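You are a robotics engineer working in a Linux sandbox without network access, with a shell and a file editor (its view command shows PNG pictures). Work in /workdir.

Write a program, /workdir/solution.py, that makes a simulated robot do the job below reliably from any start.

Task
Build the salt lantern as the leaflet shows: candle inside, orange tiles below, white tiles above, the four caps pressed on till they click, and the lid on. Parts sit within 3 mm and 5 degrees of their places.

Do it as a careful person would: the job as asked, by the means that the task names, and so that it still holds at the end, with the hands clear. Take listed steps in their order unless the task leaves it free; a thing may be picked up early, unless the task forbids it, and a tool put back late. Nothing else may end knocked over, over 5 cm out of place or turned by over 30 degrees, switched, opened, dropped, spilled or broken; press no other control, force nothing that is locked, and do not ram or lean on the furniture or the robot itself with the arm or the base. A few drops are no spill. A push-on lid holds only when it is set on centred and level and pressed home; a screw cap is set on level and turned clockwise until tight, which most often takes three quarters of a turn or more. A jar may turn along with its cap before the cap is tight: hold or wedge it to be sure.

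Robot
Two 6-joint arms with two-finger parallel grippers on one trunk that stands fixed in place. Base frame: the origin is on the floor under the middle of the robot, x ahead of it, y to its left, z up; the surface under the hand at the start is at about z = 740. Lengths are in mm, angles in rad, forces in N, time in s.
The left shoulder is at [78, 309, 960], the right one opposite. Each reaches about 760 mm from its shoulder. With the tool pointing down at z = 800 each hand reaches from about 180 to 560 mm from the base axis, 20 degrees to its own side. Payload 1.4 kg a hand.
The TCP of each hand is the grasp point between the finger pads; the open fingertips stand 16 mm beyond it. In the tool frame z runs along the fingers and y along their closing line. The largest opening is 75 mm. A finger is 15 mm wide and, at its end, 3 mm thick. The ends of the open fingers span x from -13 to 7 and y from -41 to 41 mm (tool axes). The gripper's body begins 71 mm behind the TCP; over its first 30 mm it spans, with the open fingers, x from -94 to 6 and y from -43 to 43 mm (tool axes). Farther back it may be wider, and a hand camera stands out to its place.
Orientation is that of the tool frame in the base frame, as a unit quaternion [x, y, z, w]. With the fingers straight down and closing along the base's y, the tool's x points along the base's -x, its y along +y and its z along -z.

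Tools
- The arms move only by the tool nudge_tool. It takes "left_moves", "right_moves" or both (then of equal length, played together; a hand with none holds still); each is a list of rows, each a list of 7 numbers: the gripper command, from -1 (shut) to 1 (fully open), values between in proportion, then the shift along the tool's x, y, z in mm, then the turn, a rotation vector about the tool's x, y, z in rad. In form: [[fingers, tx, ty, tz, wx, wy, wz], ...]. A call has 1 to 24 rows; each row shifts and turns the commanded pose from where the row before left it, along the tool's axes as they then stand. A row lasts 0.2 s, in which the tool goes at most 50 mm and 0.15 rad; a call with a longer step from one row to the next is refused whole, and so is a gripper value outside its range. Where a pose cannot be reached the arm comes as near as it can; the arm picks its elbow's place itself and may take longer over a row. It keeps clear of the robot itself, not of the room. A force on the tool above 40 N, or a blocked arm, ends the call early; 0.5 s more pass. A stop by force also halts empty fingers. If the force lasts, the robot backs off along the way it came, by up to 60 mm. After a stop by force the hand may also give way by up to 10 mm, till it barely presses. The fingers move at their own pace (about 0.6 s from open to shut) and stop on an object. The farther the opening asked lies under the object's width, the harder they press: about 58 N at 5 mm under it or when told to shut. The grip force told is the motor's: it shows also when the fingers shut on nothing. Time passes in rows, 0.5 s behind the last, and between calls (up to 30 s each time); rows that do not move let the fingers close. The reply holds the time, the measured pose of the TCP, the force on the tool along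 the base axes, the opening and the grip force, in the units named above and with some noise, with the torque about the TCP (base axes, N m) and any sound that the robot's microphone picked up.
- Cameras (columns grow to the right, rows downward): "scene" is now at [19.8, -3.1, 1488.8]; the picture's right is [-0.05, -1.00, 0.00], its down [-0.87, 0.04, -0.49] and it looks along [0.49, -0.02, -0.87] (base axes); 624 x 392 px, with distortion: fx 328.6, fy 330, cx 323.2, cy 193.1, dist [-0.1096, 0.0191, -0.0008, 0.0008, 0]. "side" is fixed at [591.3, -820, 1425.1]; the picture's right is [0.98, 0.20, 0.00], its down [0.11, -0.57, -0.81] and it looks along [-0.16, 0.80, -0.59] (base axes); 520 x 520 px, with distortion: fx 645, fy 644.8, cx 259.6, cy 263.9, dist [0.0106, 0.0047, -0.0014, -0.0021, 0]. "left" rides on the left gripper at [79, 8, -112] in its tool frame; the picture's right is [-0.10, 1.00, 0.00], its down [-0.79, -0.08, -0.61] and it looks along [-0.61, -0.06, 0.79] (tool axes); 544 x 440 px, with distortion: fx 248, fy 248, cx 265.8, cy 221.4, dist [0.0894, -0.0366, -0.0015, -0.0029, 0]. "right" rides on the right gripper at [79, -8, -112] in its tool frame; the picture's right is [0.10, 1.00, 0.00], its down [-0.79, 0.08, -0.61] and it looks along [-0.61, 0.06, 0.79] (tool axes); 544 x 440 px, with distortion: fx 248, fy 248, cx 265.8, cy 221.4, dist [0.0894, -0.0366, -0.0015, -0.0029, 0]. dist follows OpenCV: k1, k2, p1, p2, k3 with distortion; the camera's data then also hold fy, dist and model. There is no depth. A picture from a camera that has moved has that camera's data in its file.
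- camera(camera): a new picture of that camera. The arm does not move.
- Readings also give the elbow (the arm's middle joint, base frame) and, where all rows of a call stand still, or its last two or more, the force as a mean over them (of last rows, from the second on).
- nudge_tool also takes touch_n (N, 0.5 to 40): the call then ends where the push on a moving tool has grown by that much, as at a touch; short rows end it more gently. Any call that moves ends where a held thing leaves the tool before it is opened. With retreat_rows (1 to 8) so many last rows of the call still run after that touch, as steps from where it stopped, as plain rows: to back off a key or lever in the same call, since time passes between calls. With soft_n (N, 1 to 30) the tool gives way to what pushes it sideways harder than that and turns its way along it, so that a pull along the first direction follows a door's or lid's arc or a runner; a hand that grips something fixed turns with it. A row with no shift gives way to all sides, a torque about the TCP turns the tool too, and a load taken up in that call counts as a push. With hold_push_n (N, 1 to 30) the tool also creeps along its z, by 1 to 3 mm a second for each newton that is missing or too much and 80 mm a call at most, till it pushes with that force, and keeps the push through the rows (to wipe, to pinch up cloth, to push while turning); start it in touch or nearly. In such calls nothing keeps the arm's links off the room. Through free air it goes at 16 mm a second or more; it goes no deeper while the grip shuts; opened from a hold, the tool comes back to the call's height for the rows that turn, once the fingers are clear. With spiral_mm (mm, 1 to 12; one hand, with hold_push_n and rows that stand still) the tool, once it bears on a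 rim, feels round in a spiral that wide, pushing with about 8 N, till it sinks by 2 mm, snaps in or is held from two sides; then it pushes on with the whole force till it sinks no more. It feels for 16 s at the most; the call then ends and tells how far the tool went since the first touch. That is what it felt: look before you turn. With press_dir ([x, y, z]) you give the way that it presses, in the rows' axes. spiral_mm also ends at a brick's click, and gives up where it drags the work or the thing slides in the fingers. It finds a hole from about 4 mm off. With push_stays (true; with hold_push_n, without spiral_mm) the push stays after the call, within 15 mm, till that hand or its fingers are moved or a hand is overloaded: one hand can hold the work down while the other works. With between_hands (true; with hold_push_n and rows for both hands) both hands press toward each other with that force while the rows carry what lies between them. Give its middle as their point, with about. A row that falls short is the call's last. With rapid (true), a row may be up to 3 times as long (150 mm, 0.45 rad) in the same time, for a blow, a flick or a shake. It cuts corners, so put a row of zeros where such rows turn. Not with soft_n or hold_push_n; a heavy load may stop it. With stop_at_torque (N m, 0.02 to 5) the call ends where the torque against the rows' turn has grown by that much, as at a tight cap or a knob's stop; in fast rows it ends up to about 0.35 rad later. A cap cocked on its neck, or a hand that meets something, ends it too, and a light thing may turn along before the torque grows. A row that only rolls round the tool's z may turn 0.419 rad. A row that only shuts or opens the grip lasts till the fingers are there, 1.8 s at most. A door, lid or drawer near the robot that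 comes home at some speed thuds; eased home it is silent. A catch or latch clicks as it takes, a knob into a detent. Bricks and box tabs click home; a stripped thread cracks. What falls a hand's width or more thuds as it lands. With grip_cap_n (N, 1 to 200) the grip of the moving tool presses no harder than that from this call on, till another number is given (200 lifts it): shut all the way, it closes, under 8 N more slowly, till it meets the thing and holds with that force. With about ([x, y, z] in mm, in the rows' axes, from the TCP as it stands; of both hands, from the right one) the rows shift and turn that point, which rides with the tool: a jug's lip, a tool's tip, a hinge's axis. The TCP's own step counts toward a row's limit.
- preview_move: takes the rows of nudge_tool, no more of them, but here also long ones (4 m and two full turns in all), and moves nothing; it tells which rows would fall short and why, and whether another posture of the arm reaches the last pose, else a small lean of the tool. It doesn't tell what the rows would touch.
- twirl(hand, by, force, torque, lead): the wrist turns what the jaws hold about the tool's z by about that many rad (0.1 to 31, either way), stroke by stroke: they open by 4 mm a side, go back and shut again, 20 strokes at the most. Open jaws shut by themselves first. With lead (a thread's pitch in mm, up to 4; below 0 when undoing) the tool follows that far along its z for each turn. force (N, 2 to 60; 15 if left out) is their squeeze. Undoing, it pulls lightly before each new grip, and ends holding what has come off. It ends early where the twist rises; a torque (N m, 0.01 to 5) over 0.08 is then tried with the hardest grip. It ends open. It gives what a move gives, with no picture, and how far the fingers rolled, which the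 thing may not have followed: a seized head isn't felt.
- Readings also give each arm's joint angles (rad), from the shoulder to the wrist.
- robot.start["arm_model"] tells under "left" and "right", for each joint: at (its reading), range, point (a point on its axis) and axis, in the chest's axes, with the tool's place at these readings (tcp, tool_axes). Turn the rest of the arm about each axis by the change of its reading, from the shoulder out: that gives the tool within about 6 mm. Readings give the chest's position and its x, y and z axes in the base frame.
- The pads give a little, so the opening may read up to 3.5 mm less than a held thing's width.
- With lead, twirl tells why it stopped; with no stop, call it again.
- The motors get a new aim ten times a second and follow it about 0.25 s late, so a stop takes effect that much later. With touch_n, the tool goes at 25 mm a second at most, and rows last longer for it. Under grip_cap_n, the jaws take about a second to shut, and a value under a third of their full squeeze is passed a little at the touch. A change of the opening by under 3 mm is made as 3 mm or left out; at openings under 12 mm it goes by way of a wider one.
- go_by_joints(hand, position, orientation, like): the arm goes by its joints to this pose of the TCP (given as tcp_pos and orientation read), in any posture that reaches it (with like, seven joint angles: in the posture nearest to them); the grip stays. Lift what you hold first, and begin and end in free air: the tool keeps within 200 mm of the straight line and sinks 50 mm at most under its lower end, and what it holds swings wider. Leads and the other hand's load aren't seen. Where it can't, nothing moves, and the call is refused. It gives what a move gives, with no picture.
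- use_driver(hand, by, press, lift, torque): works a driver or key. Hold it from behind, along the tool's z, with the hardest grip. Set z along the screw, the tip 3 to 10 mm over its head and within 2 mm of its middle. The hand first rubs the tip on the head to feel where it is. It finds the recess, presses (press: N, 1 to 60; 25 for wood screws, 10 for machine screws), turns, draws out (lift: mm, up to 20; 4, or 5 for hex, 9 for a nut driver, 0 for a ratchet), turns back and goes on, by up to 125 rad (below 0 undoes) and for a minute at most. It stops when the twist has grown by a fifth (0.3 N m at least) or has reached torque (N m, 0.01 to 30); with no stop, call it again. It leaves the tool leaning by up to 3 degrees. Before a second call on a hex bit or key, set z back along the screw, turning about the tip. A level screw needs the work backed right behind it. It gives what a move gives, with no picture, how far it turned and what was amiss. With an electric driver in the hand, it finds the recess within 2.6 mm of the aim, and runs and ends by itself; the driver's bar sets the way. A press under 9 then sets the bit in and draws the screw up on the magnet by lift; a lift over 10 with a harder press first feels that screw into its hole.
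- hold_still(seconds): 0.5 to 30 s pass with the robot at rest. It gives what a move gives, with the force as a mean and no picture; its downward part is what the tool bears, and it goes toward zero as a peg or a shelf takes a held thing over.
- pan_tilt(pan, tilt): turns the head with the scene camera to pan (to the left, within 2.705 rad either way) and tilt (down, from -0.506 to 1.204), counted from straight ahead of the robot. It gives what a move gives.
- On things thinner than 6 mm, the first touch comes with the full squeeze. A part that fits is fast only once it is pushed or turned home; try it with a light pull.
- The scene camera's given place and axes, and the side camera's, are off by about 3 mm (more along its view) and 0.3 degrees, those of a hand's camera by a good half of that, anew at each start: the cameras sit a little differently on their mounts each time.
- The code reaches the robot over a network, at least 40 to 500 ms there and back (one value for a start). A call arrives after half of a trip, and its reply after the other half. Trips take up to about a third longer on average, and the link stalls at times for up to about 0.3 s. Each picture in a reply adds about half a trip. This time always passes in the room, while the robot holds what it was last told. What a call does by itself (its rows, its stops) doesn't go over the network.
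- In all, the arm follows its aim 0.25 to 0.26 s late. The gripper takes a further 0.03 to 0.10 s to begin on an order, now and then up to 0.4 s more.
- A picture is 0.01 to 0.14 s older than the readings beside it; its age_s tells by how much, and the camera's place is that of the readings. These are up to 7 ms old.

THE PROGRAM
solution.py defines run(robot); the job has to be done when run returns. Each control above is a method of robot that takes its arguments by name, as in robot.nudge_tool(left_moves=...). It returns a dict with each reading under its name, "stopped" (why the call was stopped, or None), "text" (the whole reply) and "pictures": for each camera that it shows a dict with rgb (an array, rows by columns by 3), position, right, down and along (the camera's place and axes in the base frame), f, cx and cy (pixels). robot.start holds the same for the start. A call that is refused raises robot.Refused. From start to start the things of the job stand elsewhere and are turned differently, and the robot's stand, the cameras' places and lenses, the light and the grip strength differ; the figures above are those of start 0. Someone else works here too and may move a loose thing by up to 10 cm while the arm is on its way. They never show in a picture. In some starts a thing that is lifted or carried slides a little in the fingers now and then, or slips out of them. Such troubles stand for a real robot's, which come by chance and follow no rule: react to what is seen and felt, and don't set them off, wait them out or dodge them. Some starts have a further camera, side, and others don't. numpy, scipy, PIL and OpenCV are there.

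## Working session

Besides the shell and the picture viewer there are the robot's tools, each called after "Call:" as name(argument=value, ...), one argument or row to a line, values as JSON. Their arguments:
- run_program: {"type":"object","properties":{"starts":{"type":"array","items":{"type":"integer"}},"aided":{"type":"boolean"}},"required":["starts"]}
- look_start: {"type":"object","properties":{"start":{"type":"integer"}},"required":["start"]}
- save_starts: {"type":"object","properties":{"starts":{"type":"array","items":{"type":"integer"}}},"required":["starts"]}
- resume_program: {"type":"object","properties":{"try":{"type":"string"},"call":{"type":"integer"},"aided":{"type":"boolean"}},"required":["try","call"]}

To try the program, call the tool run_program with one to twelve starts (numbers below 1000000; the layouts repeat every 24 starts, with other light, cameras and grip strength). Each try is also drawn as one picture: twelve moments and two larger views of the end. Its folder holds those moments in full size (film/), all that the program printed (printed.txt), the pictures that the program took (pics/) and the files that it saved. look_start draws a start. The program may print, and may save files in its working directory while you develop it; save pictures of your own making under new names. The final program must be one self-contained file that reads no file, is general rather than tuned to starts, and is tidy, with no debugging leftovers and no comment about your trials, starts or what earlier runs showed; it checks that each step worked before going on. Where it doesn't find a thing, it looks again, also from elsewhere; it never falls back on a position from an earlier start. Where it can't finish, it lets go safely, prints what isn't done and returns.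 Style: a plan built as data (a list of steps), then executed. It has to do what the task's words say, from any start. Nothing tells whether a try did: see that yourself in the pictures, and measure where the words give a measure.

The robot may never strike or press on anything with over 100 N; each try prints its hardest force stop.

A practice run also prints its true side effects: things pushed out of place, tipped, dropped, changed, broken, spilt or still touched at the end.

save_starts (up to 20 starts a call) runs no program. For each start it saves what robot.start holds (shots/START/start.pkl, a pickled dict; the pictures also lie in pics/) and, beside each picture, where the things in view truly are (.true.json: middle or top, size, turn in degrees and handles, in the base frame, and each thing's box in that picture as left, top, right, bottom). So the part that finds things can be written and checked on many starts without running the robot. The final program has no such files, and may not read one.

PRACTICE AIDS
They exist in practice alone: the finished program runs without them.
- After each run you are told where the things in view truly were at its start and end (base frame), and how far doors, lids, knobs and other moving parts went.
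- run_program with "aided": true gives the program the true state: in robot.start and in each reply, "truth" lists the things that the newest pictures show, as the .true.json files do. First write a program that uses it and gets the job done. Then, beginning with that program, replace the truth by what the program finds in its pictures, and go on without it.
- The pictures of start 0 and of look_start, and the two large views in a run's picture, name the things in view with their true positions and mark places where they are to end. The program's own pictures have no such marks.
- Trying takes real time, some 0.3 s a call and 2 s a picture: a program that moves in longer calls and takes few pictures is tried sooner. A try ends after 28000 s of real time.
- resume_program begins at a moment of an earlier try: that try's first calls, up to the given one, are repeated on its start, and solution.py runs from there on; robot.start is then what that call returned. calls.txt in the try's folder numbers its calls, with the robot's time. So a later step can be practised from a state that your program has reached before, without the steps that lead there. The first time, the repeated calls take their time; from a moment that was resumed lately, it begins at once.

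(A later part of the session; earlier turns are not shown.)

```bash
cd /workdir && cat src/d_world.py src/f_survey.py
```

```text
# ---------------------------------------------------------------- the world model

JOINT_OFFSET = np.full(6, 2.0 * DEG)
JOINT_SAG = np.array([0.001, 0.15, 0.25, 0.6, 0.6, 0.6]) * DEG      # for each N m
JOINT_WANDER = np.array([0.15, 0.15, 0.15, 0.2, 0.2, 0.2]) * DEG
WANDER_RANGE = 0.5                                                  # rad of joint travel
MOUNT_ERROR = spread(1.1, 1.1, 2.2, 0.18, 0.18, 0.18)
SCENE_ERROR = spread(3, 3, 4, 0.3, 0.3, 0.3)
CREEP = spread(0.02, 0.02, 0.01, 0.01, 0.01, 0.01)                  # allowed between two pictures


@dataclass(eq=False)
class Thing:
    kind: str
    shape: Shape
    anchor: np.ndarray          # its pose in the room, or in the tool's axes while it is held
    state: slice
    hand: str = None
    seat: np.ndarray = None     # its place in the base's axes, once it is built in
    astray: bool = False        # whether it has fallen or lies on its side
    sought: bool = False        # whether it has been missing
    fit: float = 0.0            # the share of its edges that the last picture bore out
    seen: float = 0.0           # how many edge points that picture could show


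class World:
    """Kalman filter over the errors of arms and cameras and the poses of the things."""

    def __init__(self):
        self.x, self.cov = np.zeros(0), np.zeros((0, 0))
        self.things, self.spare, self.last_seen = [], [], {}
        self.rng = np.random.default_rng(0)
        self.scene = self.grow(SCENE_ERROR)
        self.arms = {side: SimpleNamespace(
            offset=self.grow(JOINT_OFFSET), sag=self.grow(JOINT_SAG), wander=self.grow(JOINT_WANDER),
            mount=self.grow(MOUNT_ERROR), mounts=[], given_mount=None, q=None,
            looked_at=np.zeros(6), width=0.0)
            for side in SIDES}
        self.add("plate", np.eye(4), CREEP)

    def grow(self, sigmas):
        size = len(self.x)
        self.x = np.r_[self.x, np.zeros(6)]
        self.cov = np.pad(self.cov, (0, 6))
        self.cov[size:, size:] = np.diag(sigmas ** 2)
        return slice(size, size + 6)

    def columns(self, state, block):
        out = np.zeros((6, len(self.x)))
        out[:, state] = block
        return out

    def rewrite(self, state, rows, noise):
        """Makes six states a linear function of all states, with noise added."""
        change = np.eye(len(self.x))
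        change[state] = rows
        self.cov = change @ self.cov @ change.T
        self.cov[state, state] += noise

    def of_kind(self, kind):
        return [thing for thing in self.things if thing.kind == kind]

    def held(self, side):
        return next((thing for thing in self.things if thing.hand == side), None)

    # -- arms and cameras

    def joint_error(self, side, q):
        """Rows that give, from the state, how far the joints truly are from their readings."""
        arm, held = self.arms[side], self.held(side)
        fading = np.exp(-np.linalg.norm(q - arm.looked_at) / WANDER_RANGE)
        torques = gravity_torques(side, q, held.shape.mass if held else 0)
        return (self.columns(arm.offset, np.eye(6)) + self.columns(arm.sag, np.diag(torques))
                + self.columns(arm.wander, fading * np.eye(6)))

    def true_joints(self, side):
        q = self.arms[side].q
        return q + self.joint_error(side, q) @ self.x

    def tool(self, side):
        return tool_pose(side, self.true_joints(side))

    def tool_motion(self, side):
        return joint_twists(side, self.true_joints(side)) @ self.joint_error(side, self.arms[side].q)

    def mount(self, side):
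        return self.arms[side].given_mount @ to_pose(self.x[self.arms[side].mount])

    def camera(self, view):
        if view.name in SIDES:
            return self.tool(view.name) @ self.mount(view.name)
        return view.given @ to_pose(self.x[self.scene])

    def camera_motion(self, view):
        own = adjoint(self.camera(view))
        if view.name in SIDES:
            return self.tool_motion(view.name) + self.columns(self.arms[view.name].mount, own)
        return self.columns(self.scene, own)

    # -- things

    def local(self, thing):
        return thing.anchor @ to_pose(self.x[thing.state])

    def pose(self, thing):
        return self.tool(thing.hand) @ self.local(thing) if thing.hand else self.local(thing)

    def base_pose(self):
        return self.pose(self.of_kind("base")[0])

    def motion(self, thing):
        own = self.columns(thing.state, adjoint(self.pose(thing)))
        return own + self.tool_motion(thing.hand) if thing.hand else own

    def add(self, kind, pose, sigmas, parent=None, shape=None):
        thing = Thing(kind, shape or SHAPES[kind], pose, self.spare.pop() if self.spare else self.grow(sigmas))
        self.things.append(thing)
        self.put(thing, pose, sigmas, parent)
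        return thing

    def forget(self, thing):
        self.things.remove(thing)
        self.spare.append(thing.state)

    def lose(self, thing):
        """Forgets a part, but for where it was last."""
        self.last_seen[thing.kind] = apply(self.pose(thing), thing.shape.centre)
        self.forget(thing)

    def relabel(self, thing, alike):
        """Turns a thing's own axes in a way that leaves its looks the same."""
        thing.anchor, self.x[thing.state] = self.local(thing) @ alike, 0
        self.rewrite(thing.state, self.columns(thing.state, adjoint(inverse(alike))), 0)

    def put(self, thing, pose, sigmas, parent=None):
        """Sets a thing down at a pose, in the room or in the axes of a parent."""
        rows = np.zeros((6, len(self.x)))
        if parent:
            pose = self.pose(parent) @ pose
            rows = adjoint(inverse(pose)) @ self.motion(parent)
        thing.anchor, thing.hand, self.x[thing.state] = pose, None, 0
        upright = np.kron(np.eye(2), pose[:3, :3].T)
        self.rewrite(thing.state, rows, upright @ np.diag(sigmas ** 2) @ upright.T)

    def loosen(self, thing, sigmas, about=np.eye(4)):
        """Allows that a thing has moved a little, about a frame in its own axes."""
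        axes = adjoint(about)
        self.cov[thing.state, thing.state] += axes @ np.diag(sigmas ** 2) @ axes.T

    def take(self, thing, side, pinch, round_one):
        """Hands a thing to the fingers, which centre it; pinch is their frame in its axes."""
        pose, tool = self.pose(thing), self.tool(side)
        rows = adjoint(inverse(pose)) @ (self.motion(thing) - self.tool_motion(side))
        grip = inverse(tool) @ pose @ pinch
        swing = np.cross(grip[:3, 1], (0, 1, 0))
        centred = shift(grip[0, 3], 0, grip[2, 3]) @ to_pose(np.r_[0, 0, 0, swing]) @ shift(*-grip[:3, 3]) @ grip
        thing.anchor, thing.hand, self.x[thing.state] = centred @ inverse(pinch), side, 0
        kept = adjoint(pinch) @ np.diag([1, 0, 1, 0, 1, float(round_one)]) @ adjoint(inverse(pinch))
        self.rewrite(thing.state, kept @ rows, 0)
        self.loosen(thing, spread(0.3, 0.2, 0.3, 0.4, 0.4, 0.4), pinch)

    def let_go(self, thing):
        pose = self.pose(thing)
        rows = adjoint(inverse(pose)) @ self.motion(thing)
        thing.anchor, thing.hand, self.x[thing.state] = pose, None, 0
        self.rewrite(thing.state, rows, 0)

    # -- pictures

    def view(self, name, picture):
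        """Wraps a new picture, and lets the time since the last one tell on the state."""
        view = View(name, picture)
        if name in SIDES:
            arm = self.arms[name]
            mount = inverse(tool_pose(name, arm.q)) @ view.given
            if not arm.mounts or np.linalg.norm(mount[:3, 3] - arm.given_mount[:3, 3]) < 1.2:
                arm.mounts.append(to_vector(mount))
                arm.given_mount = to_pose(np.median(arm.mounts[:25], 0))
            arm.q = joint_angles(name, view.given @ inverse(arm.given_mount))
            fading = min(0.97, np.exp(-np.linalg.norm(arm.q - arm.looked_at) / WANDER_RANGE))
            self.x[arm.wander] *= fading
            self.rewrite(arm.wander, self.columns(arm.wander, fading * np.eye(6)),
                         np.diag(JOINT_WANDER ** 2 * (1 - fading ** 2)))
            arm.looked_at = arm.q
        for thing in self.things:
            self.loosen(thing, CREEP)
            thing.fit = thing.seen = 0.0
        view.learn_mat(self.camera(view))
        return view

    def blank_robot(self, view):
        """Blanks the robot's hands out of a picture."""
        to_camera = inverse(self.camera(view))
        for side, arm in self.arms.items():
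            parts = [finger[i:i + 2].reshape(-1, 3) for finger in finger_slices(arm.width)
                     for i in range(len(FINGER) - 1)]
            parts.append(box_points((-94, -50, -101), (8, 50, -58), 200))
            if side != view.name:
                parts += [box_points((-86, -42, -260), (-2, 42, -100), 400),
                          box_points((0, -20, -135), (100, 20, -105), 400)]
            for points in (apply(to_camera @ self.tool(side), part) for part in parts):
                if (points[:, 2] > 20).all():
                    view.cover(points, 2)

    def fit_fingers(self, view):
        """Learns from the fingers' outline how a camera sits on its hand."""
        fingers = self.add("fingers", np.eye(4), np.full(6, 1e-4), shape=fingers_shape(self.arms[view.name].width))
        fingers.hand = view.name
        self.fit(view, [fingers], 0.3)
        self.forget(fingers)

    def samples(self, view, things):
        camera = self.camera(view)
        models = {thing: (thing.shape, self.pose(thing)) for thing in self.things}
        return edge_samples(view, camera, [models[thing] for thing in things], list(models.values()))

    def pixel_motion(self, view, things, s, root):
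        """How each sample's pixel moves with each column of the covariance's root."""
        to_camera, own = adjoint(inverse(self.camera(view))), self.camera_motion(view)
        slopes = np.stack([view.project(s.points + 0.01 * axis) - s.pixels for axis in np.eye(3)], -1) / 0.01
        slopes = np.concatenate([slopes, np.cross(s.points[:, None], slopes)], -1)
        motion = np.zeros((len(s.owner), 2, root.shape[1]))
        for index, thing in enumerate(things):
            mine = s.owner == index
            motion[mine] = slopes[mine] @ (to_camera @ (self.motion(thing) - own) @ root)
        return motion

    def trial_fit(self, view, things):
        """Fits things to a picture and tells how well that went; nothing is kept yet."""
        start, root = self.x, np.linalg.cholesky(self.cov + 1e-13 * np.eye(len(self.x)))
        change, unit = np.zeros(len(start)), np.eye(len(start))
        try:
            for reach in (0, 3, 2.5, 2):
                s = self.samples(view, things)
                if len(s.owner) < 6:
                    return None
                motion = self.pixel_motion(view, things, s, root)
                if reach:
                    offset, contrast = view.nearest_edges(s.pixels, s.normals, reach)
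                    rows, step = np.einsum("ni,nij->nj", s.normals, motion), 0 * change
                    for scale in np.linspace(reach / 2.5, reach / 4, 3):
                        weight = s.weight * contrast / (1 + ((offset - rows @ step) / scale) ** 2) ** 2
                        sureness = unit + rows.T @ (rows * weight[:, None])
                        step = np.linalg.solve(sureness, rows.T @ (weight * offset) - change)
                    change = change + step
                elif (motion ** 2).sum((1, 2)).mean() > 1.5:
                    change = hunt_edges(view, s, motion, self.rng)
                self.x = start + root @ change
        finally:
            self.x = start
        agrees = (abs(offset - rows @ step) < np.where(s.sharp, 0.8, 1.6)) & (contrast > 0.15)
        agrees &= view.pick(view.colour("mat"), s.pixels + 2.5 * s.normals * s.inward[:, None]) * s.solid < 0.8
        worth = np.where(s.inward != 0, 1, 0.4)
        seen, good = (np.bincount(s.owner, w, len(things)) for w in (worth, worth * agrees))
        return SimpleNamespace(things=things, seen=seen, good=good, share=good.sum() / seen.sum(),
                               ayes=s.vote @ agrees, noes=s.vote @ ~agrees, surprise=np.linalg.norm(change),
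                               anchors=[thing.anchor for thing in things], x=start + root @ change,
                               cov=root @ np.linalg.solve(sureness, root.T))

    def note_fit(self, trial):
        for thing, seen, good in zip(trial.things, trial.seen, trial.good):
            thing.seen, thing.fit = seen, good / max(seen, 1)

    def keep_fit(self, trial):
        self.note_fit(trial)
        self.x, self.cov = trial.x, (trial.cov + trial.cov.T) / 2
        for thing, anchor in zip(trial.things, trial.anchors):
            thing.anchor = anchor
        for thing in self.things:
            thing.anchor, self.x[thing.state] = self.local(thing), 0

    def wider_fit(self, view, trial):
        """Allows that the arm is farther off than usual, if things then fit clearly better."""
        cov, wander = self.cov.copy(), self.arms[view.name].wander
        self.cov[wander, wander] += np.diag((3 * JOINT_WANDER) ** 2)
        wider = self.trial_fit(view, trial.things)
        if wider and wider.share > trial.share + 0.06 and wider.good.sum() > trial.good.sum() + 15:
            return wider
        self.cov = cov
        return trial

    def fit(self, view, things, least=0.5):
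        """Learns from a picture of things, leaving out those that aren't where they were."""
        trial = self.trial_fit(view, things)
        if not trial:
            return False
        if trial.share < 0.8 and view.name in SIDES:
            trial = self.wider_fit(view, trial)
        self.note_fit(trial)
        steady = [thing for thing in things if thing.seen and thing.fit > 0.35]
        if steady and any(thing.seen > 8 and thing not in steady for thing in things):
            trial = self.trial_fit(view, steady)
        if not trial or trial.share < least:
            return False
        self.keep_fit(trial)
        return True

    def fit_moved(self, view, thing, sigmas, about=np.eye(4), jumps=(np.eye(4),) * 2, doubt=1.5, least=0.45):
        """Fits one thing where it was, and as if it had made one of some jumps, give or take sigmas.

        Returns None if it isn't borne out, else whether it had moved.
        """
        def merit(trial):
            return trial.ayes - trial.noes - 0.03 * trial.surprise ** 2 + doubt * (trial is steady)

        steady, cov, anchor = self.trial_fit(view, [thing]), self.cov.copy(), thing.anchor
        trials = [steady]
        self.loosen(thing, sigmas, about)
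        for jump in jumps:
            thing.anchor = anchor @ jump
            trials.append(self.trial_fit(view, [thing]))
            if any(trial.noes < (0.1 + 0.01 * len(trials)) * trial.ayes for trial in filter(None, trials)):
                break
        self.cov, thing.anchor = cov, anchor
        best = max(filter(None, trials), key=merit, default=None)
        if best:
            self.note_fit(best)
        if not best or best.share < least:
            return None
        self.keep_fit(best)
        return best is not steady


# ---------------------------------------------------------------- surveying the table

WORK_AREA = (140, 740, -640, 520)
LEAFLET, LEAFLET_LEAN = (210, 297), turn(Y, 28 * DEG)      # half its width, and its height
ON_TABLE = spread(4, 4, 0.1, 0.03, 0.03, 3)
STANDING = {
    "rack": Pattern("rack", (115, 85), 0, 25, np.pi),
    "base": Pattern("base", (70, 70), 0, BASE_TOP, np.pi / 2),
    "frame": Pattern("frame", (63, 63), STAND_HEIGHT, 25, np.pi / 2, shift(z=STAND_HEIGHT), hole=30),
    "holder": Pattern("holder", (65, 65), 0, 29, np.pi / 2),
    "lid": Pattern("lid", (35, 35), 4, 7, np.pi / 2),
    "candle": Pattern("candle", (19,), 0, 43, 0),
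    "cap": Pattern("cap", (9,), 0, 12, 0),
}
LEAST_SCORE = {"rack": 0.25, "base": 0.45, "frame": 0.35, "holder": 0.25, "lid": 0.6, "candle": 0.6, "cap": 0.75}
WANTED = {"cap": 4}
SURVEY_POSES = {
    "left": [(300, 190, 985, -25, 5), (370, 170, 975, 0, 25), (400, 110, 985, -75, 25)],
    "right": [(300, -190, 985, 20, 5), (370, -260, 940, 0, 25), (400, -140, 975, 75, 25)],
}


def hand_at(x, y, z, heading, tilt):
    return shift(x, y, z) @ pointing(heading * DEG, tilt * DEG)


def unexplained(world, view):
    """Mask of the pixels that no known thing accounts for."""
    free, to_camera = view.clear.copy(), inverse(world.camera(view))
    for thing in world.things:
        for corners in thing.shape.bulk:
            points = apply(to_camera @ world.pose(thing), box_points(*corners, 30))
            if (points[:, 2] > 20).sum() > 3:
                view.cover(points[points[:, 2] > 20], 1, free)
    return free


def is_taken(world, pose, pattern):
    """Whether a pose lies within something known."""
    probe = np.array([[0, 0, 3, 0.7 * min(pattern.half)]])
    return gaps(pose[None], probe, at_rest(world)).min() < 0


def contents(world, fixture):
    """Adds what stands in the slots of the holder or the rack, or under the frame."""
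    if fixture.kind == "holder":
        return [world.add("post", spot(35 * a, 35 * b, 13, np.pi * (a > 0)),
                          spread(0.4, 0.4, 0.1, 0.2, 0.2, 1), fixture) for a, b in CORNERS]
    if fixture.kind == "frame":
        return [world.add("stand", shift(z=-STAND_HEIGHT), spread(1, 1, 0.1, 0.1, 0.1, 1), fixture)]
    if fixture.kind == "rack":
        return [world.add("white tile", spot(x, y, 11), spread(0.5, 0.4, 0.1, 0.5, 0.1, 0.5), fixture)
                for x in (-60, 60) for y in (-60, -20, 20, 60)]
    return []


def discover(world, view, pattern, area=WORK_AREA):
    """Looks in a picture for one more thing of a pattern, and adds it to the world."""
    for score, pose in find_pattern(view, world.camera(view), unexplained(world, view), pattern, area):
        if score < LEAST_SCORE[pattern.kind]:
            break
        if is_taken(world, pose, pattern):
            continue
        thing = world.add(pattern.kind, pose, ON_TABLE)
        group = [thing] + contents(world, thing)
        trial = world.trial_fit(view, group)
        if trial and trial.share > 0.72 and trial.good[0] > 0.6 * trial.seen[0]:
            world.keep_fit(trial)
            return thing
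        for member in group:
            world.forget(member)
    return None


def discover_missing(world, view, kinds=tuple(STANDING)):
    for kind in kinds:
        while len(world.of_kind(kind)) < WANTED.get(kind, 1) and discover(world, view, STANDING[kind]):
            pass


def sort_tiles(world, view):
    """Tells the four orange tiles from the four white ones."""
    tiles, to_camera = world.of_kind("white tile") + world.of_kind("orange tile"), inverse(world.camera(view))
    line = [(x, 0, z) for x in np.linspace(-36, 36, 9) for z in (45, 50)]
    tiles.sort(key=lambda tile: np.median(view.pick(
        view.tones[..., 1], view.project(apply(to_camera @ world.pose(tile), line)))))
    for index, tile in enumerate(tiles):
        tile.kind = "orange tile" if index < 4 else "white tile"
        tile.shape = SHAPES[tile.kind]


def find_leaflet(world, view):
    """The pose of the middle of the leaflet's foot."""
    solid = (1 - 2 * view.colour("mat")) * unexplained(world, view)
    rim = np.array([(0, y, 0, 0, 0, -1) for y in np.linspace(-190, 190, 14)]
                   + [(0, s * LEAFLET[0], z, 0, s, 0) for s in (1, -1) for z in np.linspace(15, 135, 6)], float)
    best = np.array([670, -50, 0])
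    for steps, counts, margin in (((8, 8, 0.04), (16, 40, 5), 9), ((2, 2, 0.008), (5, 5, 5), 4)):
        places = best + np.mgrid[tuple(slice(-n, n + 1) for n in counts)].reshape(3, -1).T * steps
        poses = turn(Z, places[:, 2]) @ LEAFLET_LEAN
        poses[:, :3, 3] = np.c_[places[:, :2], np.full(len(places), TABLE)]
        poses = inverse(world.camera(view)) @ poses
        score = sum(sign * view.pick(solid, view.project(apply(poses, rim[:, :3] - sign * margin * rim[:, 3:]))).mean(1)
                    for sign in (1, -1))
        best = places[score > score.max() - 0.03].mean(0)
    return spot(best[0], best[1], TABLE, best[2])


def survey_room(world, view):
    """The table, the robot's body, the wall beside the mat and the leaflet, as obstacles."""
    table = np.moveaxis(np.mgrid[300:900:4, -700:700:4, TABLE:TABLE + 1][..., 0], 0, -1)
    pixels = view.project(apply(inverse(world.camera(view)), table))
    mat = (view.pick(view.colour("mat"), pixels) > 0.5) * view.pick(view.clear, pixels)
    wall = table[0, mat.sum(0) > 15, 1].max(initial=470) + 30
    return {name: Obstacle(pose, np.array(boxes, float).reshape(-1, 2, 3), name) for name, pose, boxes in (
        ("table", np.eye(4), ((100, -1200, TABLE - 100), (1200, 1200, TABLE))),
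        ("body", np.eye(4), ROBOT_BODY),
        ("wall", np.eye(4), ((-200, wall, 0), (1200, wall + 300, 2000))),
        ("leaflet", find_leaflet(world, view) @ LEAFLET_LEAN, box(40, LEAFLET[0] + 6, 0, LEAFLET[1] + 6, 36)))}


def survey(rig):
    """Finds the parts with the head's camera, and lets each arm learn its errors from them."""
    world = rig.world
    for side in SIDES:
        above = shift(z=max(0, PARKED[side][2, 3] - rig.command[side][2, 3])) @ rig.command[side]
        rig.sweep(side, [rig.joints_for(side, pose) for pose in (above, PARKED[side])])
    for pan, tilt in ((0, 1.05), (0.15, 1.0), (-0.15, 1.1)):
        rig.note(rig.robot.pan_tilt(pan=pan, tilt=tilt))
        rig.note(rig.robot.hold_still(seconds=0.5))
        view = rig.picture("scene")
        discover_missing(world, view)
        if all(world.of_kind(kind) for kind in ("base", "holder", "rack")):
            break
    else:
        raise Trouble("the base, the posts' holder and the tiles' rack weren't all found")
    sort_tiles(world, view)
    rig.room = survey_room(world, view)
    rig.palette.study(rig, view)
    for side, poses in SURVEY_POSES.items():
        placed = 0
        for pose in poses * 2:
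            rig.travel(side, hand_at(*pose))
            view = rig.look(side, fingers=True)
            placed += view.placed
            if view.placed:
                discover_missing(world, view)
                rig.palette.study(rig, view)
            if placed == len(poses):
                break
        if not placed:
            raise Trouble(f"the {side} hand's camera didn't make out the parts")
        rig.park(side)
```

```bash
cd /workdir && cat src/z_dev.py; cat tmp/go.sh tmp/ed.py tmp/ev.sh tmp/lib.py
```

```text
# ================================================================ DEV ONLY
import pickle, time, os, traceback, sys
np.set_printoptions(precision=2, suppress=True, linewidth=220)
DEV = SimpleNamespace(calls=0, n=0, log=[], truth=None, t0=time.time())


def dev_draw(w, v, label=''):
    im = np.ascontiguousarray((255 * (v.rgb[..., ::-1] / 255.) ** .75).astype(np.uint8))
    if w.things:
        s = w.samples(v, w.things)
        if len(s.owner):
            o, c = v.nearest_edges(s.pixels, s.normals, 2)
            for u, a, b, sh in zip(s.pixels, o, c, s.sharp):
                x, y = np.round(u).astype(int)
                im[y, x] = (255, 255, 0) if not sh else (0, 255, 0) if abs(a) < .8 and b > .15 else (0, 0, 255)
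    cv2.putText(im, label, (4, 14), 0, 0.5, (0, 255, 255), 1)
    return im


class DevRobot:
    def __init__(s, robot):
        s.r, s.start, s.Refused = robot, robot.start, robot.Refused

    def __getattr__(s, name):
        def call(**kw):
            dev_flush()
            try: r = getattr(s.r, name)(**kw)
            except s.Refused as e: print('   !! REFUSED', name, e); raise
            DEV.calls += 1
            if name == 'camera':
                DEV.truth = r.get('truth'); dev_truth()
            ex = [l for l in r['text'].split('\n') if not l.startswith(('left_', 'right_', 'chest', 'head', 'clock', 'taken', 'truth')) and 'joints allow' not in l]
            if ex or r['stopped']:
                print('   !!', r['stopped'], ex)
            return r
        return call


DEV.known = []
def dev_truth():
    ts = DEV.truth['things'] if isinstance(DEV.truth, dict) else DEV.truth or []
    json.dump(ts, open('t%03d.json' % DEV.n, 'w'))


import json
LOG = open('log.txt', 'w') if os.path.basename(os.path.dirname(os.getcwd())) == 'runs' else sys.stdout
_print = print
def print(*a, **k):
    _print(*a, file=LOG, flush=True)
    if str(a[0]).startswith(('TROUBLE', 'Not done', 'Setback', 'Done: put the lid')): _print(*a)


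def dev_flush():
    if getattr(DEV, 'view', None):
        (w, v, n), DEV.view = DEV.view, None
        cv2.imwrite('v%03d_%s.jpg' % (n, v.name), dev_draw(w, v, '%d call %d' % (n, DEV.calls)), [1, 92])


_picture = Rig.picture
def picture(self, name, fingers=False):
    DEV.n += 1
    dev_flush(); state = dev_dumps((self.world, self.room))
    v = _picture(self, name, fingers)
    open('w%03d_%03d_%s.pkl' % (DEV.n, DEV.calls, name), 'wb').write(state)
    DEV.view = self.world, v, DEV.n
    return v
Rig.picture = picture

_look = Rig.look
def look(self, name, but=(), fingers=False):
    w = self.world
    t0 = w.tool(name) if name in SIDES else None
    v = _look(self, name, but, fingers)
    e = w.tool(name)[:3, 3] - t0[:3, 3] if name in SIDES else ''
    print('    v%d' % DEV.n, name, 'ok' if v.placed else 'UNPLACED', e, ' '.join('%s%.2f' % (t.kind[:3], t.fit) for t in w.things if t.seen > 15 and t.fit < .6))
    return v
Rig.look = look


def dev_save(rig, name, extra=None):
    state = {k: v for k, v in rig.__dict__.items() if k != 'robot'}
    open(name, 'wb').write(dev_dumps((state, extra, DEV.calls, DEV.n)))


class DevPickler(pickle.Pickler):
    def reducer_override(self, obj):
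        if isinstance(obj, Shape):
            for k, v in SHAPES.items():
                if v is obj: return eval, ('__import__("builtins").DEVNS["SHAPES"]["%s"]' % k,)
        if isinstance(obj, type) and obj.__name__ in globals() and globals()[obj.__name__] is obj and obj.__module__ not in ('types',) and not obj.__module__.startswith(('numpy', 'scipy')):
            return eval, ('__import__("builtins").DEVNS["%s"]' % obj.__name__,)
        return NotImplemented


def dev_dumps(x):
    import io
    f = io.BytesIO(); DevPickler(f).dump(x); return f.getvalue()

import builtins
builtins.DEVNS = globals()


def fm(v):
    return '[' + ' '.join('%.1f' % a for a in np.r_[v[:3], np.array(v[3:]) / DEG]) + ']'


def dev_wrap(owner, name, after=None, before=None):
    old = getattr(owner, name) if not isinstance(owner, dict) else owner[name]
    def new(*a, **k):
        pre = before(*a, **k) if before else None
        r = old(*a, **k)
        if after: after(r, pre, *a, **k)
        return r
    owner.__setitem__(name, new) if isinstance(owner, dict) else setattr(owner, name, new)

def _fm(r, pre, w, view, thing, *a, **k):
    d = to_vector(inverse(pre) @ w.local(thing))
    tr = [t for t in (DEV.truth['things'] if isinstance(DEV.truth, dict) else DEV.truth or []) if thing.kind.split()[-1] in t['name']]
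    c = apply(w.pose(thing), thing.shape.centre); tt = ''
    if tr:
        t = min(tr, key=lambda t: np.linalg.norm(t['centre'] - c))
        if np.linalg.norm(t['centre'] - c) < 40: tt = 'TRUE %s tilt %s/%.1f' % (fm(t['centre'] - c), t['tilt'], lean_of(w.pose(thing)) / DEG)
    st = DEV.trials[0]
    if r is not False and st: tt += ' was %.1f:%.1f' % (st.ayes, st.noes)
    print('      %s%s %s fit %.2f/%d (%s) d%s' % (thing.kind, '(held)' if thing.hand else '', {None: 'LOST', False: 'steady', True: 'MOVED'}[r], thing.fit, thing.seen, DEV.votes, fm(d)), tt)
dev_wrap(World, 'fit_moved', _fm, lambda w, view, thing, *a, **k: (setattr(DEV, 'trials', []), w.local(thing))[1])
DEV.trials = []
dev_wrap(World, 'trial_fit', lambda r, *a: DEV.trials.append(r) if len(DEV.trials) < 3 else 0)

dev_wrap(World, 'note_fit', lambda r, pre, w, t: setattr(DEV, 'votes', '%.1f:%.1f s%.1f' % (t.ayes, t.noes, t.surprise)))
def _creep(r, pre, rig, side, pose, rows, force=(0, 0, 0), calm=True):
    t = rig.world.tool(side); f = getattr(DEV, 'carry', None)
    print('    c%d creep err' % DEV.calls, fm(t[:3, 3] - pose[:3, 3]), 'miss ' + fm(to_vector(inverse(f.aim()) @ f.world.pose(f.thing))) if f and f.thing.hand and f.thing in f.world.things else '', 'F', fm(rig.reply[side + '_ft_force']), force if any(force) else '')
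dev_wrap(Rig, 'creep', _creep)
dev_wrap(Rig, 'grip', lambda r, pre, rig, side, o, *a: print('    c%d grip %d -> %.1f, tool moved' % (DEV.calls, o, rig.world.arms[side].width), fm(rig.world.tool(side)[:3, 3] - pre)), lambda rig, side, *a: rig.world.tool(side)[:3, 3])
def _carry(r, pre, c, rig, move, aim):
    DEV.carry = c; DEV.moves += 1; DEV.armed = None
    if DEV.drops.get(c.thing.kind) and not getattr(c.thing, 'astray', 0) and np.linalg.norm((aim() - rig.world.base_pose())[:2, 3]) < 80:
        DEV.armed = DEV.drops[c.thing.kind].pop(0)
    if DEV.drops.get('move ' + c.thing.kind) and np.linalg.norm((aim() - rig.world.base_pose())[:2, 3]) < 80:
        d = DEV.drops['move ' + c.thing.kind].pop(0); print('   FAKE MOVE', d)
        for t in [c.thing] + (rig.world.of_kind('stand') if c.thing.kind == 'frame' else []): t.anchor = shift(*d) @ t.anchor
    f = lambda T: '%.0f head %.0f' % (np.arctan2(-T[2, 0], -T[2, 2]) / DEG, np.arctan2(-T[0, 1], T[1, 1]) / DEG)
    P = rig.world.pose(c.thing)
    print('== take', c.thing.kind, fm(apply(P, c.thing.shape.centre)), move.side, 'tilt', f(P @ move.grasp), 'w%d cost %.1f' % (move.grip.width, move.cost), 'pinch', fm(apply(move.grasp, move.grip.pad)),
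          '->', fm(apply(aim(), c.thing.shape.centre)), 'tilt', f(aim() @ move.grasp), 'move', DEV.moves, 't=%.0f' % rig.reply['clock'])
dev_wrap(Carry, '__init__', _carry)
DEV.moves = 0
def _save(rig, step):
    dev_flush(); dev_save(rig, 's%03d.pkl' % DEV.calls); print('## state at call', DEV.calls, step.kind)
    if DEV.moves >= DEV.cfg.get('parts', 99): raise KeyboardInterrupt
dev_wrap(globals(), 'advance', None, _save)
dev_wrap(Rig, 'travel', lambda r, p, rig, s, g: np.linalg.norm((rig.reading(s) - rig.command[s])[:3, 3]) > 8 and print('    lag', fm((rig.reading(s) - rig.command[s])[:3, 3])))
dev_wrap(Carry, 'give_up', None, lambda c: print('   give_up at call', DEV.calls, sys.exc_info()[1]))
dev_wrap(globals(), 'look_closer', None, lambda rig, t: print('   LOOK CLOSER', t.kind, 'call', DEV.calls))
dev_wrap(Clue, 'suspects', lambda r, pre, c: print('   suspects v%d' % DEV.n, c.kind, [fm(p) for p in r]))
def dev_true(kind, c):
    tr = [t for t in (DEV.truth['things'] if isinstance(DEV.truth, dict) else DEV.truth or []) if kind.split()[-1] in t['name']]
    if not tr: return ''
    t = min(tr, key=lambda t: np.linalg.norm(t['centre'] - c))
    return 'TRUE %s %s tilt %s yaw %s' % (t['name'][:6], fm(t['centre'] - c), t['tilt'], t['yaw'])
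def _examined(r, pre, rig, kind, point, seats):
    print('   EXAMINE', kind, fm(point), 'v%d..%d' % (pre + 1, DEV.n), 'seats', len(seats), '->', r and '%s lean %.0f yaw %.0f %s %s' % (
        fm(apply(rig.world.pose(r), r.shape.centre)), lean_of(rig.world.pose(r)) / DEG, yaw_of(rig.world.pose(r)) / DEG,
        'SEATED' if r.seat is not None else '', dev_true(kind, apply(rig.world.pose(r), r.shape.centre))))
dev_wrap(globals(), 'examine', _examined, lambda *a: DEV.n)

_Rig = Rig.__init__
def _init(self, robot):
    DEV.rig = self; _Rig(self, DevRobot(robot))
Rig.__init__ = _init

# deliberate drops, to practise the recovery: cfg['drops'][start] = {move number: [phase, fraction]}
_sweep = Rig.sweep
def sweep(self, side, waypoints, *a):
    d = 0, getattr(DEV, 'armed', None)
    if d[1] is not None and self.world.held(side):
        DEV.armed = None
        pts = [self.commanded(side)] + list(waypoints)
        L = np.r_[0, np.cumsum([np.linalg.norm(tool_pose(side, p)[:3, 3] - tool_pose(side, q)[:3, 3]) for p, q in zip(pts, pts[1:])])]
        k = int(np.searchsorted(L, d[1] * L[-1])); k = min(max(k, 1), len(pts) - 1)
        mid = pts[k - 1] + (pts[k] - pts[k - 1]) * (d[1] * L[-1] - L[k - 1]) / (L[k] - L[k - 1])
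        _sweep(self, side, pts[1:k] + [mid], *a)
        print('   DROP at', fm(self.world.tool(side)[:3, 3]))
        self.grip(side, self.world.arms[side].width + 20, 3); self.grip(side, 0, 3)
        raise Trouble('dropped on purpose')
    _sweep(self, side, waypoints, *a)
Rig.sweep = sweep

_run = run
def run(robot):
    DEV.cfg = DEV_CFG
    DEV.drops = dict(DEV.cfg.get('drops', {}).get(os.getcwd().split('start')[-1].split('_')[0], {}))
    try: _run(robot)
    except KeyboardInterrupt: pass
    except Exception: print(traceback.format_exc()); print('TROUBLE end', traceback.format_exc().splitlines()[-1])
    try:
        dev_save(DEV.rig, 'x%03d.pkl' % DEV.calls)
        if DEV.cfg.get('parts', 99) < 99:
            for h in SIDES: DEV.rig.park(h)
        DEV.rig.picture('scene')
    except Exception: print(traceback.format_exc())
    dev_flush()
#!/bin/bash
cd /workdir; cat src/[a-z]_*.py > solution.py; echo "DEV_CFG = ${1:-{\}}" >> solution.py; tail -1 solution.py; python3 -B -c "import solution"; python3 -m pyflakes solution.py 2>/dev/null
def sub(f,a,b):
    f='/workdir/src/'+f if '/' not in f else f
    s=open(f).read(); assert s.count(a)==1,(f,a,s.count(a)); open(f,'w').write(s.replace(a,b))
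#!/bin/bash
# events of a run: moves near setbacks
for r in "$@"; do echo "#### $r"; grep -n -E "^(==|Setback|Not)|DROP|EXAMINE|LOOK CLOSER|REFUSED" /workdir/runs/${r/_/_start}/log.txt | awk '{ if ($0 ~ /== take/) { if (show) print; show=0; last=$0; shown=0 } else { if (!shown && last != prev) print last; prev=last; shown=1; show=1; print } }' | uniq | sed 's/; the commanded pose is now the measured one.//; s/the \(right\|left\) arm fell short: stopped in//' | cut -c1-${W:-190} | head -${N:-40}; done
import sys,pickle,time,json,glob
sys.path.insert(0,'/workdir/tmp')
import types
sol=types.ModuleType('sol');sys.modules['sol']=sol
exec(compile(''.join(open(f).read() for f in sorted(glob.glob('/workdir/src/[a-y]_*.py'))),'sol','exec'),sol.__dict__)
globals().update({k:v for k,v in sol.__dict__.items() if not k.startswith('__')})
from mont import mont
np.set_printoptions(precision=2,suppress=True,linewidth=190)
def rpose(r,h):
    T=shift(*r[h+'_tcp_pos']);T[:3,:3]=Rotation.from_quat(r[h+'_orientation']).as_matrix();return T
def sense(w,r):
    for h in SIDES: w.arms[h].q=joint_angles(h,rpose(r,h));w.arms[h].width=r[h+'_gripper_width']
def newworld(S):
    w=World();sense(w,S)
    for h in SIDES: w.arms[h].given_mount=inverse(rpose(S,h))@View(h,S['pictures'][h]).given
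    return w
def draw(w,v,sc=1,label=''):
    im=cv2.resize((255*(v.rgb[...,::-1]/255.)**.75).astype(np.uint8),None,fx=sc,fy=sc,interpolation=cv2.INTER_CUBIC)
    for c in cv2.findContours(cv2.resize(v.clear,None,fx=sc,fy=sc,interpolation=0),cv2.RETR_LIST,cv2.CHAIN_APPROX_NONE)[0]: cv2.polylines(im,[c],True,(255,0,255),1)
    if w.things:
        s=w.samples(v,w.things)
        if len(s.owner):
            o,c=v.nearest_edges(s.pixels,s.normals,2)
            for u,a,b,sh in zip(s.pixels,o,c,s.sharp):
                x,y=np.round((u+.5)*sc-.5).astype(int);im[y,x]=(255,255,0) if not sh else (0,255,0) if abs(a)<.8 and b>.15 else (0,0,255)
    cv2.putText(im,label,(4,14),0,0.5,(0,255,255),1)
    return im
sol.DEV=types.SimpleNamespace();import builtins;builtins.DEVNS=sol.__dict__
def loadrig(f):
    st,extra,calls,n=pickle.load(open(f,'rb'));r=Rig.__new__(Rig);r.__dict__.update(st);return r,extra
```

```bash
cd /workdir && N=60 tmp/ev.sh 024_118; grep -n "forearm" runs/024_start118/log.txt | cut -c1-330 | head -20; grep -l "forearm" runs/*/log.txt; ls runs/024_start118/s*.pkl | tr '\n' ' '
```

```text
#### 024_118
8:== take candle [506.4 192.8 771.0] left tilt 30 head 45 w38 cost 0.0 pinch [0.0 0.0 30.0] -> [428.2 -145.1 790.5] tilt 30 head -45 move 1 t=54
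14:Setback: the candle isn't where it was.
21:   EXAMINE candle [534.4 271.6 740.0] v10..12 seats 0 -> [514.2 262.3 771.0] lean 0 yaw -75  TRUE batter [8.8 -3.3 -0.0] tilt 0 yaw 149.0
22:== take candle [514.2 262.3 771.0] left tilt 30 head 60 w38 cost 1.2 pinch [0.0 0.0 30.0] -> [426.6 -146.1 790.5] tilt 30 head -29 move 2 t=90
414:== take frame [275.9 41.1 759.4] right tilt 30 head 85 w33 cost 2.5 pinch [0.0 -46.5 6.8] -> [422.1 -147.2 877.7] tilt 30 head 0 move 15 t=791
433:Setback:  row 5 (right hand): the held thing left the tool
440:   EXAMINE frame [285.8 47.4 740.0] v119..121 seats 1 -> [283.9 43.4 759.7] lean 0 yaw -88  TRUE walnut [9.1 -0.4 -0.7] tilt 0 yaw -89.0
441:== take frame [283.9 43.4 759.7] left tilt 45 head -88 w33 cost 3.4 pinch [0.0 46.5 7.2] -> [422.1 -147.2 877.7] tilt 45 head 0 move 16 t=864
578:== take cap [185.0 -142.3 748.7] right tilt -25 head 0 w18 cost 13.9 pinch [0.0 0.0 6.0] -> [372.5 -98.5 891.9] tilt -25 head 135 move 20 t=1103
594:Setback:  row 6 (right hand): the arm was blocked (forearm on something outside)
596:== take cap [184.8 -142.3 748.7] right tilt -25 head 0 w18 cost 16.0 pinch [0.0 0.0 6.0] -> [372.4 -98.5 891.9] tilt -25 head 135 move 21 t=1122
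605:Setback: something holds the right hand back.
607:== take cap [184.8 -142.3 748.7] right tilt -25 head 0 w18 cost 18.3 pinch [0.0 0.0 6.0] -> [372.4 -98.5 891.9] tilt -25 head 135 move 22 t=1129
616:Setback: something holds the right hand back.
618:== take cap [184.8 -142.3 748.7] right tilt -25 head 0 w18 cost 21.5 pinch [0.0 0.0 6.0] -> [372.4 -98.5 891.9] tilt -25 head 135 move 23 t=1137
632:Setback:  row 5 (right hand): the arm was blocked (forearm on something outside)
634:== take cap [184.8 -142.2 748.7] left tilt -30 head 30 w18 cost 19.2 pinch [0.0 0.0 6.9] -> [372.4 -98.5 891.9] tilt -30 head 60 move 24 t=1147
659:Setback: the left hand doesn't get to its place.
661:== take cap [184.5 -142.3 748.7] right tilt -30 head 30 w18 cost 23.9 pinch [0.0 0.0 6.9] -> [372.3 -98.3 891.9] tilt -30 head 135 move 25 t=1178
731:== take lid [349.6 279.4 754.5] left tilt 35 head -37 w20 cost 0.1 pinch [0.0 0.0 24.0] -> [422.5 -145.8 892.3] tilt 35 head -45 move 26 t=1253
790:   LOOK CLOSER lid call 702
802:   EXAMINE lid [421.8 -146.6 892.3] v176..178 seats 1 -> [421.1 -145.2 892.0] lean 0 yaw -1 SEATED TRUE brass  [8.9 0.2 -1.0] tilt 0 yaw 179.0
579:   !! None ['the right forearm leant on something, up to 8 N']
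580:   !! None ['the right forearm leant on something, up to 8 N']
584:   !! None ['the right forearm leant on something, up to 23 N']
585:   !! None ['the right forearm leant on something, up to 27 N', 'heard: pop']
589:   !! stopped in row 6 (right hand): the arm was blocked (forearm on something outside); the commanded pose is now the measured one ['the right forearm leant on something, up to 27 N', 'stops so far: 1', 'stopped in row 6 (right hand): the arm was blocked (forearm on something outside); the commanded pose is now the measured
590:   give_up at call 594 the right arm fell short: stopped in row 6 (right hand): the arm was blocked (forearm on something outside); the commanded pose is now the measured one
593:   !! stopped in row 2 (right hand): the arm was blocked; the commanded pose is now the measured one ['the right forearm leant on something, up to 11 N', 'stops so far: 2', 'stopped in row 2 (right hand): the arm was blocked; the commanded pose is now the measured one']
594:Setback: the right arm fell short: stopped in row 6 (right hand): the arm was blocked (forearm on something outside); the commanded pose is now the measured one.
597:   !! None ['the right forearm leant on something, up to 7 N', 'stops so far: 2']
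598:   !! None ['the right forearm leant on something, up to 5 N', 'stops so far: 2']
600:   !! None ['the right forearm leant on something, up to 5 N', 'stops so far: 2']
602:   !! None ['the right forearm leant on something, up to 5 N', 'stops so far: 2']
608:   !! None ['the right forearm leant on something, up to 9 N', 'stops so far: 2']
609:   !! None ['the right forearm leant on something, up to 8 N', 'stops so far: 2']
611:   !! None ['the right forearm leant on something, up to 8 N', 'stops so far: 2']
613:   !! None ['the right forearm leant on something, up to 8 N', 'stops so far: 2']
619:   !! None ['the right forearm leant on something, up to 6 N', 'stops so far: 2']
620:   !! None ['the right forearm leant on something, up to 8 N', 'stops so far: 2']
624:   !! None ['the right forearm leant on something, up to 31 N', 'stops so far: 2']
625:   !! stopped in row 5 (right hand): the arm was blocked (forearm on something outside); the commanded pose is now the measured one ['the right forearm leant on something, up to 41 N', 'heard: pop', 'stops so far: 3', 'stopped in row 5 (right hand): the arm was blocked (forearm on something outside); the commanded pose is no
runs/017_start0/log.txt
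runs/024_start117/log.txt
runs/024_start118/log.txt
runs/024_start118/s027.pkl runs/024_start118/s033.pkl runs/024_start118/s083.pkl runs/024_start118/s118.pkl runs/024_start118/s142.pkl runs/024_start118/s176.pkl runs/024_start118/s209.pkl runs/024_start118/s240.pkl runs/024_start118/s266.pkl runs/024_start118/s290.pkl runs/024_start118/s314.pkl runs/024_start118/s338.pkl runs/024_start118/s363.pkl runs/024_start118/s389.pkl runs/024_start118/s420.pkl runs/024_start118/s439.pkl runs/024_start118/s488.pkl runs/024_start118/s522.pkl runs/024_start118/s554.pkl runs/024_start118/s586.pkl runs/024_start118/s596.pkl runs/024_start118/s601.pkl runs/024_start118/s606.pkl runs/024_start118/s614.pkl runs/024_start118/s629.pkl runs/024_start118/s668.pkl 
```

```bash
cd /workdir && cat runs/0*/log.txt | grep '!!' | sed 's/[0-9.-]\+/N/g' | cut -c1-200 | sort | uniq -c | sort -rn | head -40
```

```text
    106    !! None ['heard: snap']
    100    !! None ['stops so far: N']
     12    !! None ['the right forearm leant on something, up to N N', 'stops so far: N']
      8    !! None ["left hand out of reach, approached as far as the arm can: row N (row N: the arm would meet the robot's body; short by N mm and N rad)"]
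      7    !! None ['the left forearm leant on something, up to N N', 'stops so far: N']
      6    !! stopped in row N (right hand): the held thing left the tool; the commanded pose is now the measured one ['stopped in row N (right hand): the held thing left the tool; the commanded pose is now t
      5    !! None ['heard: thud']
      4    !! stopped in row N (left hand): the arm was blocked; the commanded pose is now the measured one ['the left forearm leant on something, up to N N', 'stops so far: N', 'stopped in row N (left hand):
      3    !! None ['the right forearm leant on something, up to N N']
      3    !! None ["right hand out of reach, approached as far as the arm can: row N (row N: the arm would meet the robot's body; short by N mm and N rad)"]
      2    !! stopped in row N (left hand): the held thing left the tool; the commanded pose is now the measured one ['stopped in row N (left hand): the held thing left the tool; the commanded pose is now the
      2    !! None ['heard: pop, thud']
      1    !! stopped in row N (right hand): the held thing left the tool; the commanded pose is now the measured one ['heard: thud', 'stopped in row N (right hand): the held thing left the tool; the commande
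      1    !! stopped in row N (right hand): the arm was blocked; the commanded pose is now the measured one ['the right forearm leant on something, up to N N', 'stops so far: N', 'stopped in row N (right han
      1    !! stopped in row N (right hand): the arm was blocked (forearm on something outside); the commanded pose is now the measured one ['the right forearm leant on something, up to N N', 'stops so far: N
      1    !! stopped in row N (right hand): the arm was blocked (forearm on something outside); the commanded pose is now the measured one ['the right forearm leant on something, up to N N', 'heard: pop', 's
      1    !! None ['the right forearm leant on something, up to N N', 'heard: snap', 'stops so far: N']
      1    !! None ['the right forearm leant on something, up to N N', 'heard: pop']
      1    !! None ['the left forearm leant on something, up to N N']
      1    !! None ['right hand out of reach, approached as far as the arm can: row N (row N: joint N at its end (N is at the shoulder); short by N mm and N rad)']
      1    !! None ['heard: thud, thud']
      1    !! None ['heard: snap', 'stops so far: N']
      1    !! None ["left hand out of reach, approached as far as the arm can: row N (row N: the arm would meet the robot's body; short by N mm and N rad)", 'stops so far: N']
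```

```bash
cd /workdir && grep -n -B6 -A3 "forearm" runs/024_start117/log.txt | cut -c1-220 | head -50; grep -n -B4 "forearm" runs/017_start0/log.txt | cut -c1-220 | head -12; ls runs/024_start118/w14[5-9]* runs/024_start118/w1[56]*| tr '\n' ' '
```

```text
1475-    v714 scene ok  
1476-   suspects v714 frame ['[203.6 109.0 740.0]']
1477-    v715 left ok [-0.89 -1.15 -0.34] 
1478-    v716 right ok [ 1.69 -2.67 -0.58] rac0.43
1479-    v717 right ok [ 1.09 -1.83 -1.78] 
1480-   EXAMINE frame [203.6 109.0 740.0] v715..717 seats 1 -> None
1481:   !! None ['the left forearm leant on something, up to 5 N']
1482-    v718 left ok [-0.58 -2.99 -0.34] 
1483-   suspects v718 frame ['[171.1 441.0 740.0]', '[171.0 394.3 740.0]']
1484:   !! stopped in row 5 (left hand): the arm was blocked; the commanded pose is now the measured one ['the left forearm leant on something, up to 21 N', 'stops so far: 1', 'stopped in row 5 (left hand): the arm was b
1485-   !! None ['stops so far: 1']
1486-   !! None ['stops so far: 1']
1487-   !! None ['stops so far: 1']
75-    v28 right UNPLACED [-0.05  0.14  0.05] 
76-    v29 right ok [ 1.2  -0.51  0.99] bas0.10 pos0.15 cap0.00 cap0.06
77-   EXAMINE candle [166.1 -588.5 740.0] v27..29 seats 0 -> None
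78-    v30 left UNPLACED [-0.22  0.5  -0.01] lid0.02
79:   !! stopped in row 12 (left hand): the arm was blocked; the commanded pose is now the measured one ['the left forearm leant on something, up to 39 N', 'stops so far: 1', 'stopped in row 12 (left hand): the arm was b
80-Setback: the left arm fell short: stopped in row 12 (left hand): the arm was blocked; the commanded pose is now the measured one.
81-## state at call 94 candle
82:   !! stopped in row 4 (left hand): the arm was blocked; the commanded pose is now the measured one ['the left forearm leant on something, up to 38 N', 'stops so far: 2', 'stopped in row 4 (left hand): the arm was blo
--
115-   EXAMINE candle [166.0 -588.4 740.0] v37..39 seats 0 -> None
116-   !! None ['stops so far: 2']
117-   !! None ['stops so far: 2']
runs/024_start118/w145_554_right.pkl runs/024_start118/w146_557_right.pkl runs/024_start118/w147_560_right.pkl runs/024_start118/w148_563_right.pkl runs/024_start118/w149_565_right.pkl runs/024_start118/w150_568_right.pkl runs/024_start118/w151_571_right.pkl runs/024_start118/w152_573_right.pkl runs/024_start118/w153_586_right.pkl runs/024_start118/w154_590_right.pkl runs/024_start118/w155_593_right.pkl runs/024_start118/w156_609_right.pkl runs/024_start118/w157_620_left.pkl runs/024_start118/w158_623_left.pkl runs/024_start118/w159_635_right.pkl runs/024_start118/w160_638_right.pkl runs/024_start118/w161_642_right.pkl runs/024_start118/w162_644_right.pkl runs/024_start118/w163_647_right.pkl runs/024_start118/w164_651_right.pkl runs/024_start118/w165_653_right.pkl runs/024_start118/w166_657_right.pkl runs/024_start118/w167_668_right.pkl runs/024_start118/w168_674_left.pkl runs/024_start118/w169_677_left.pkl 
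```

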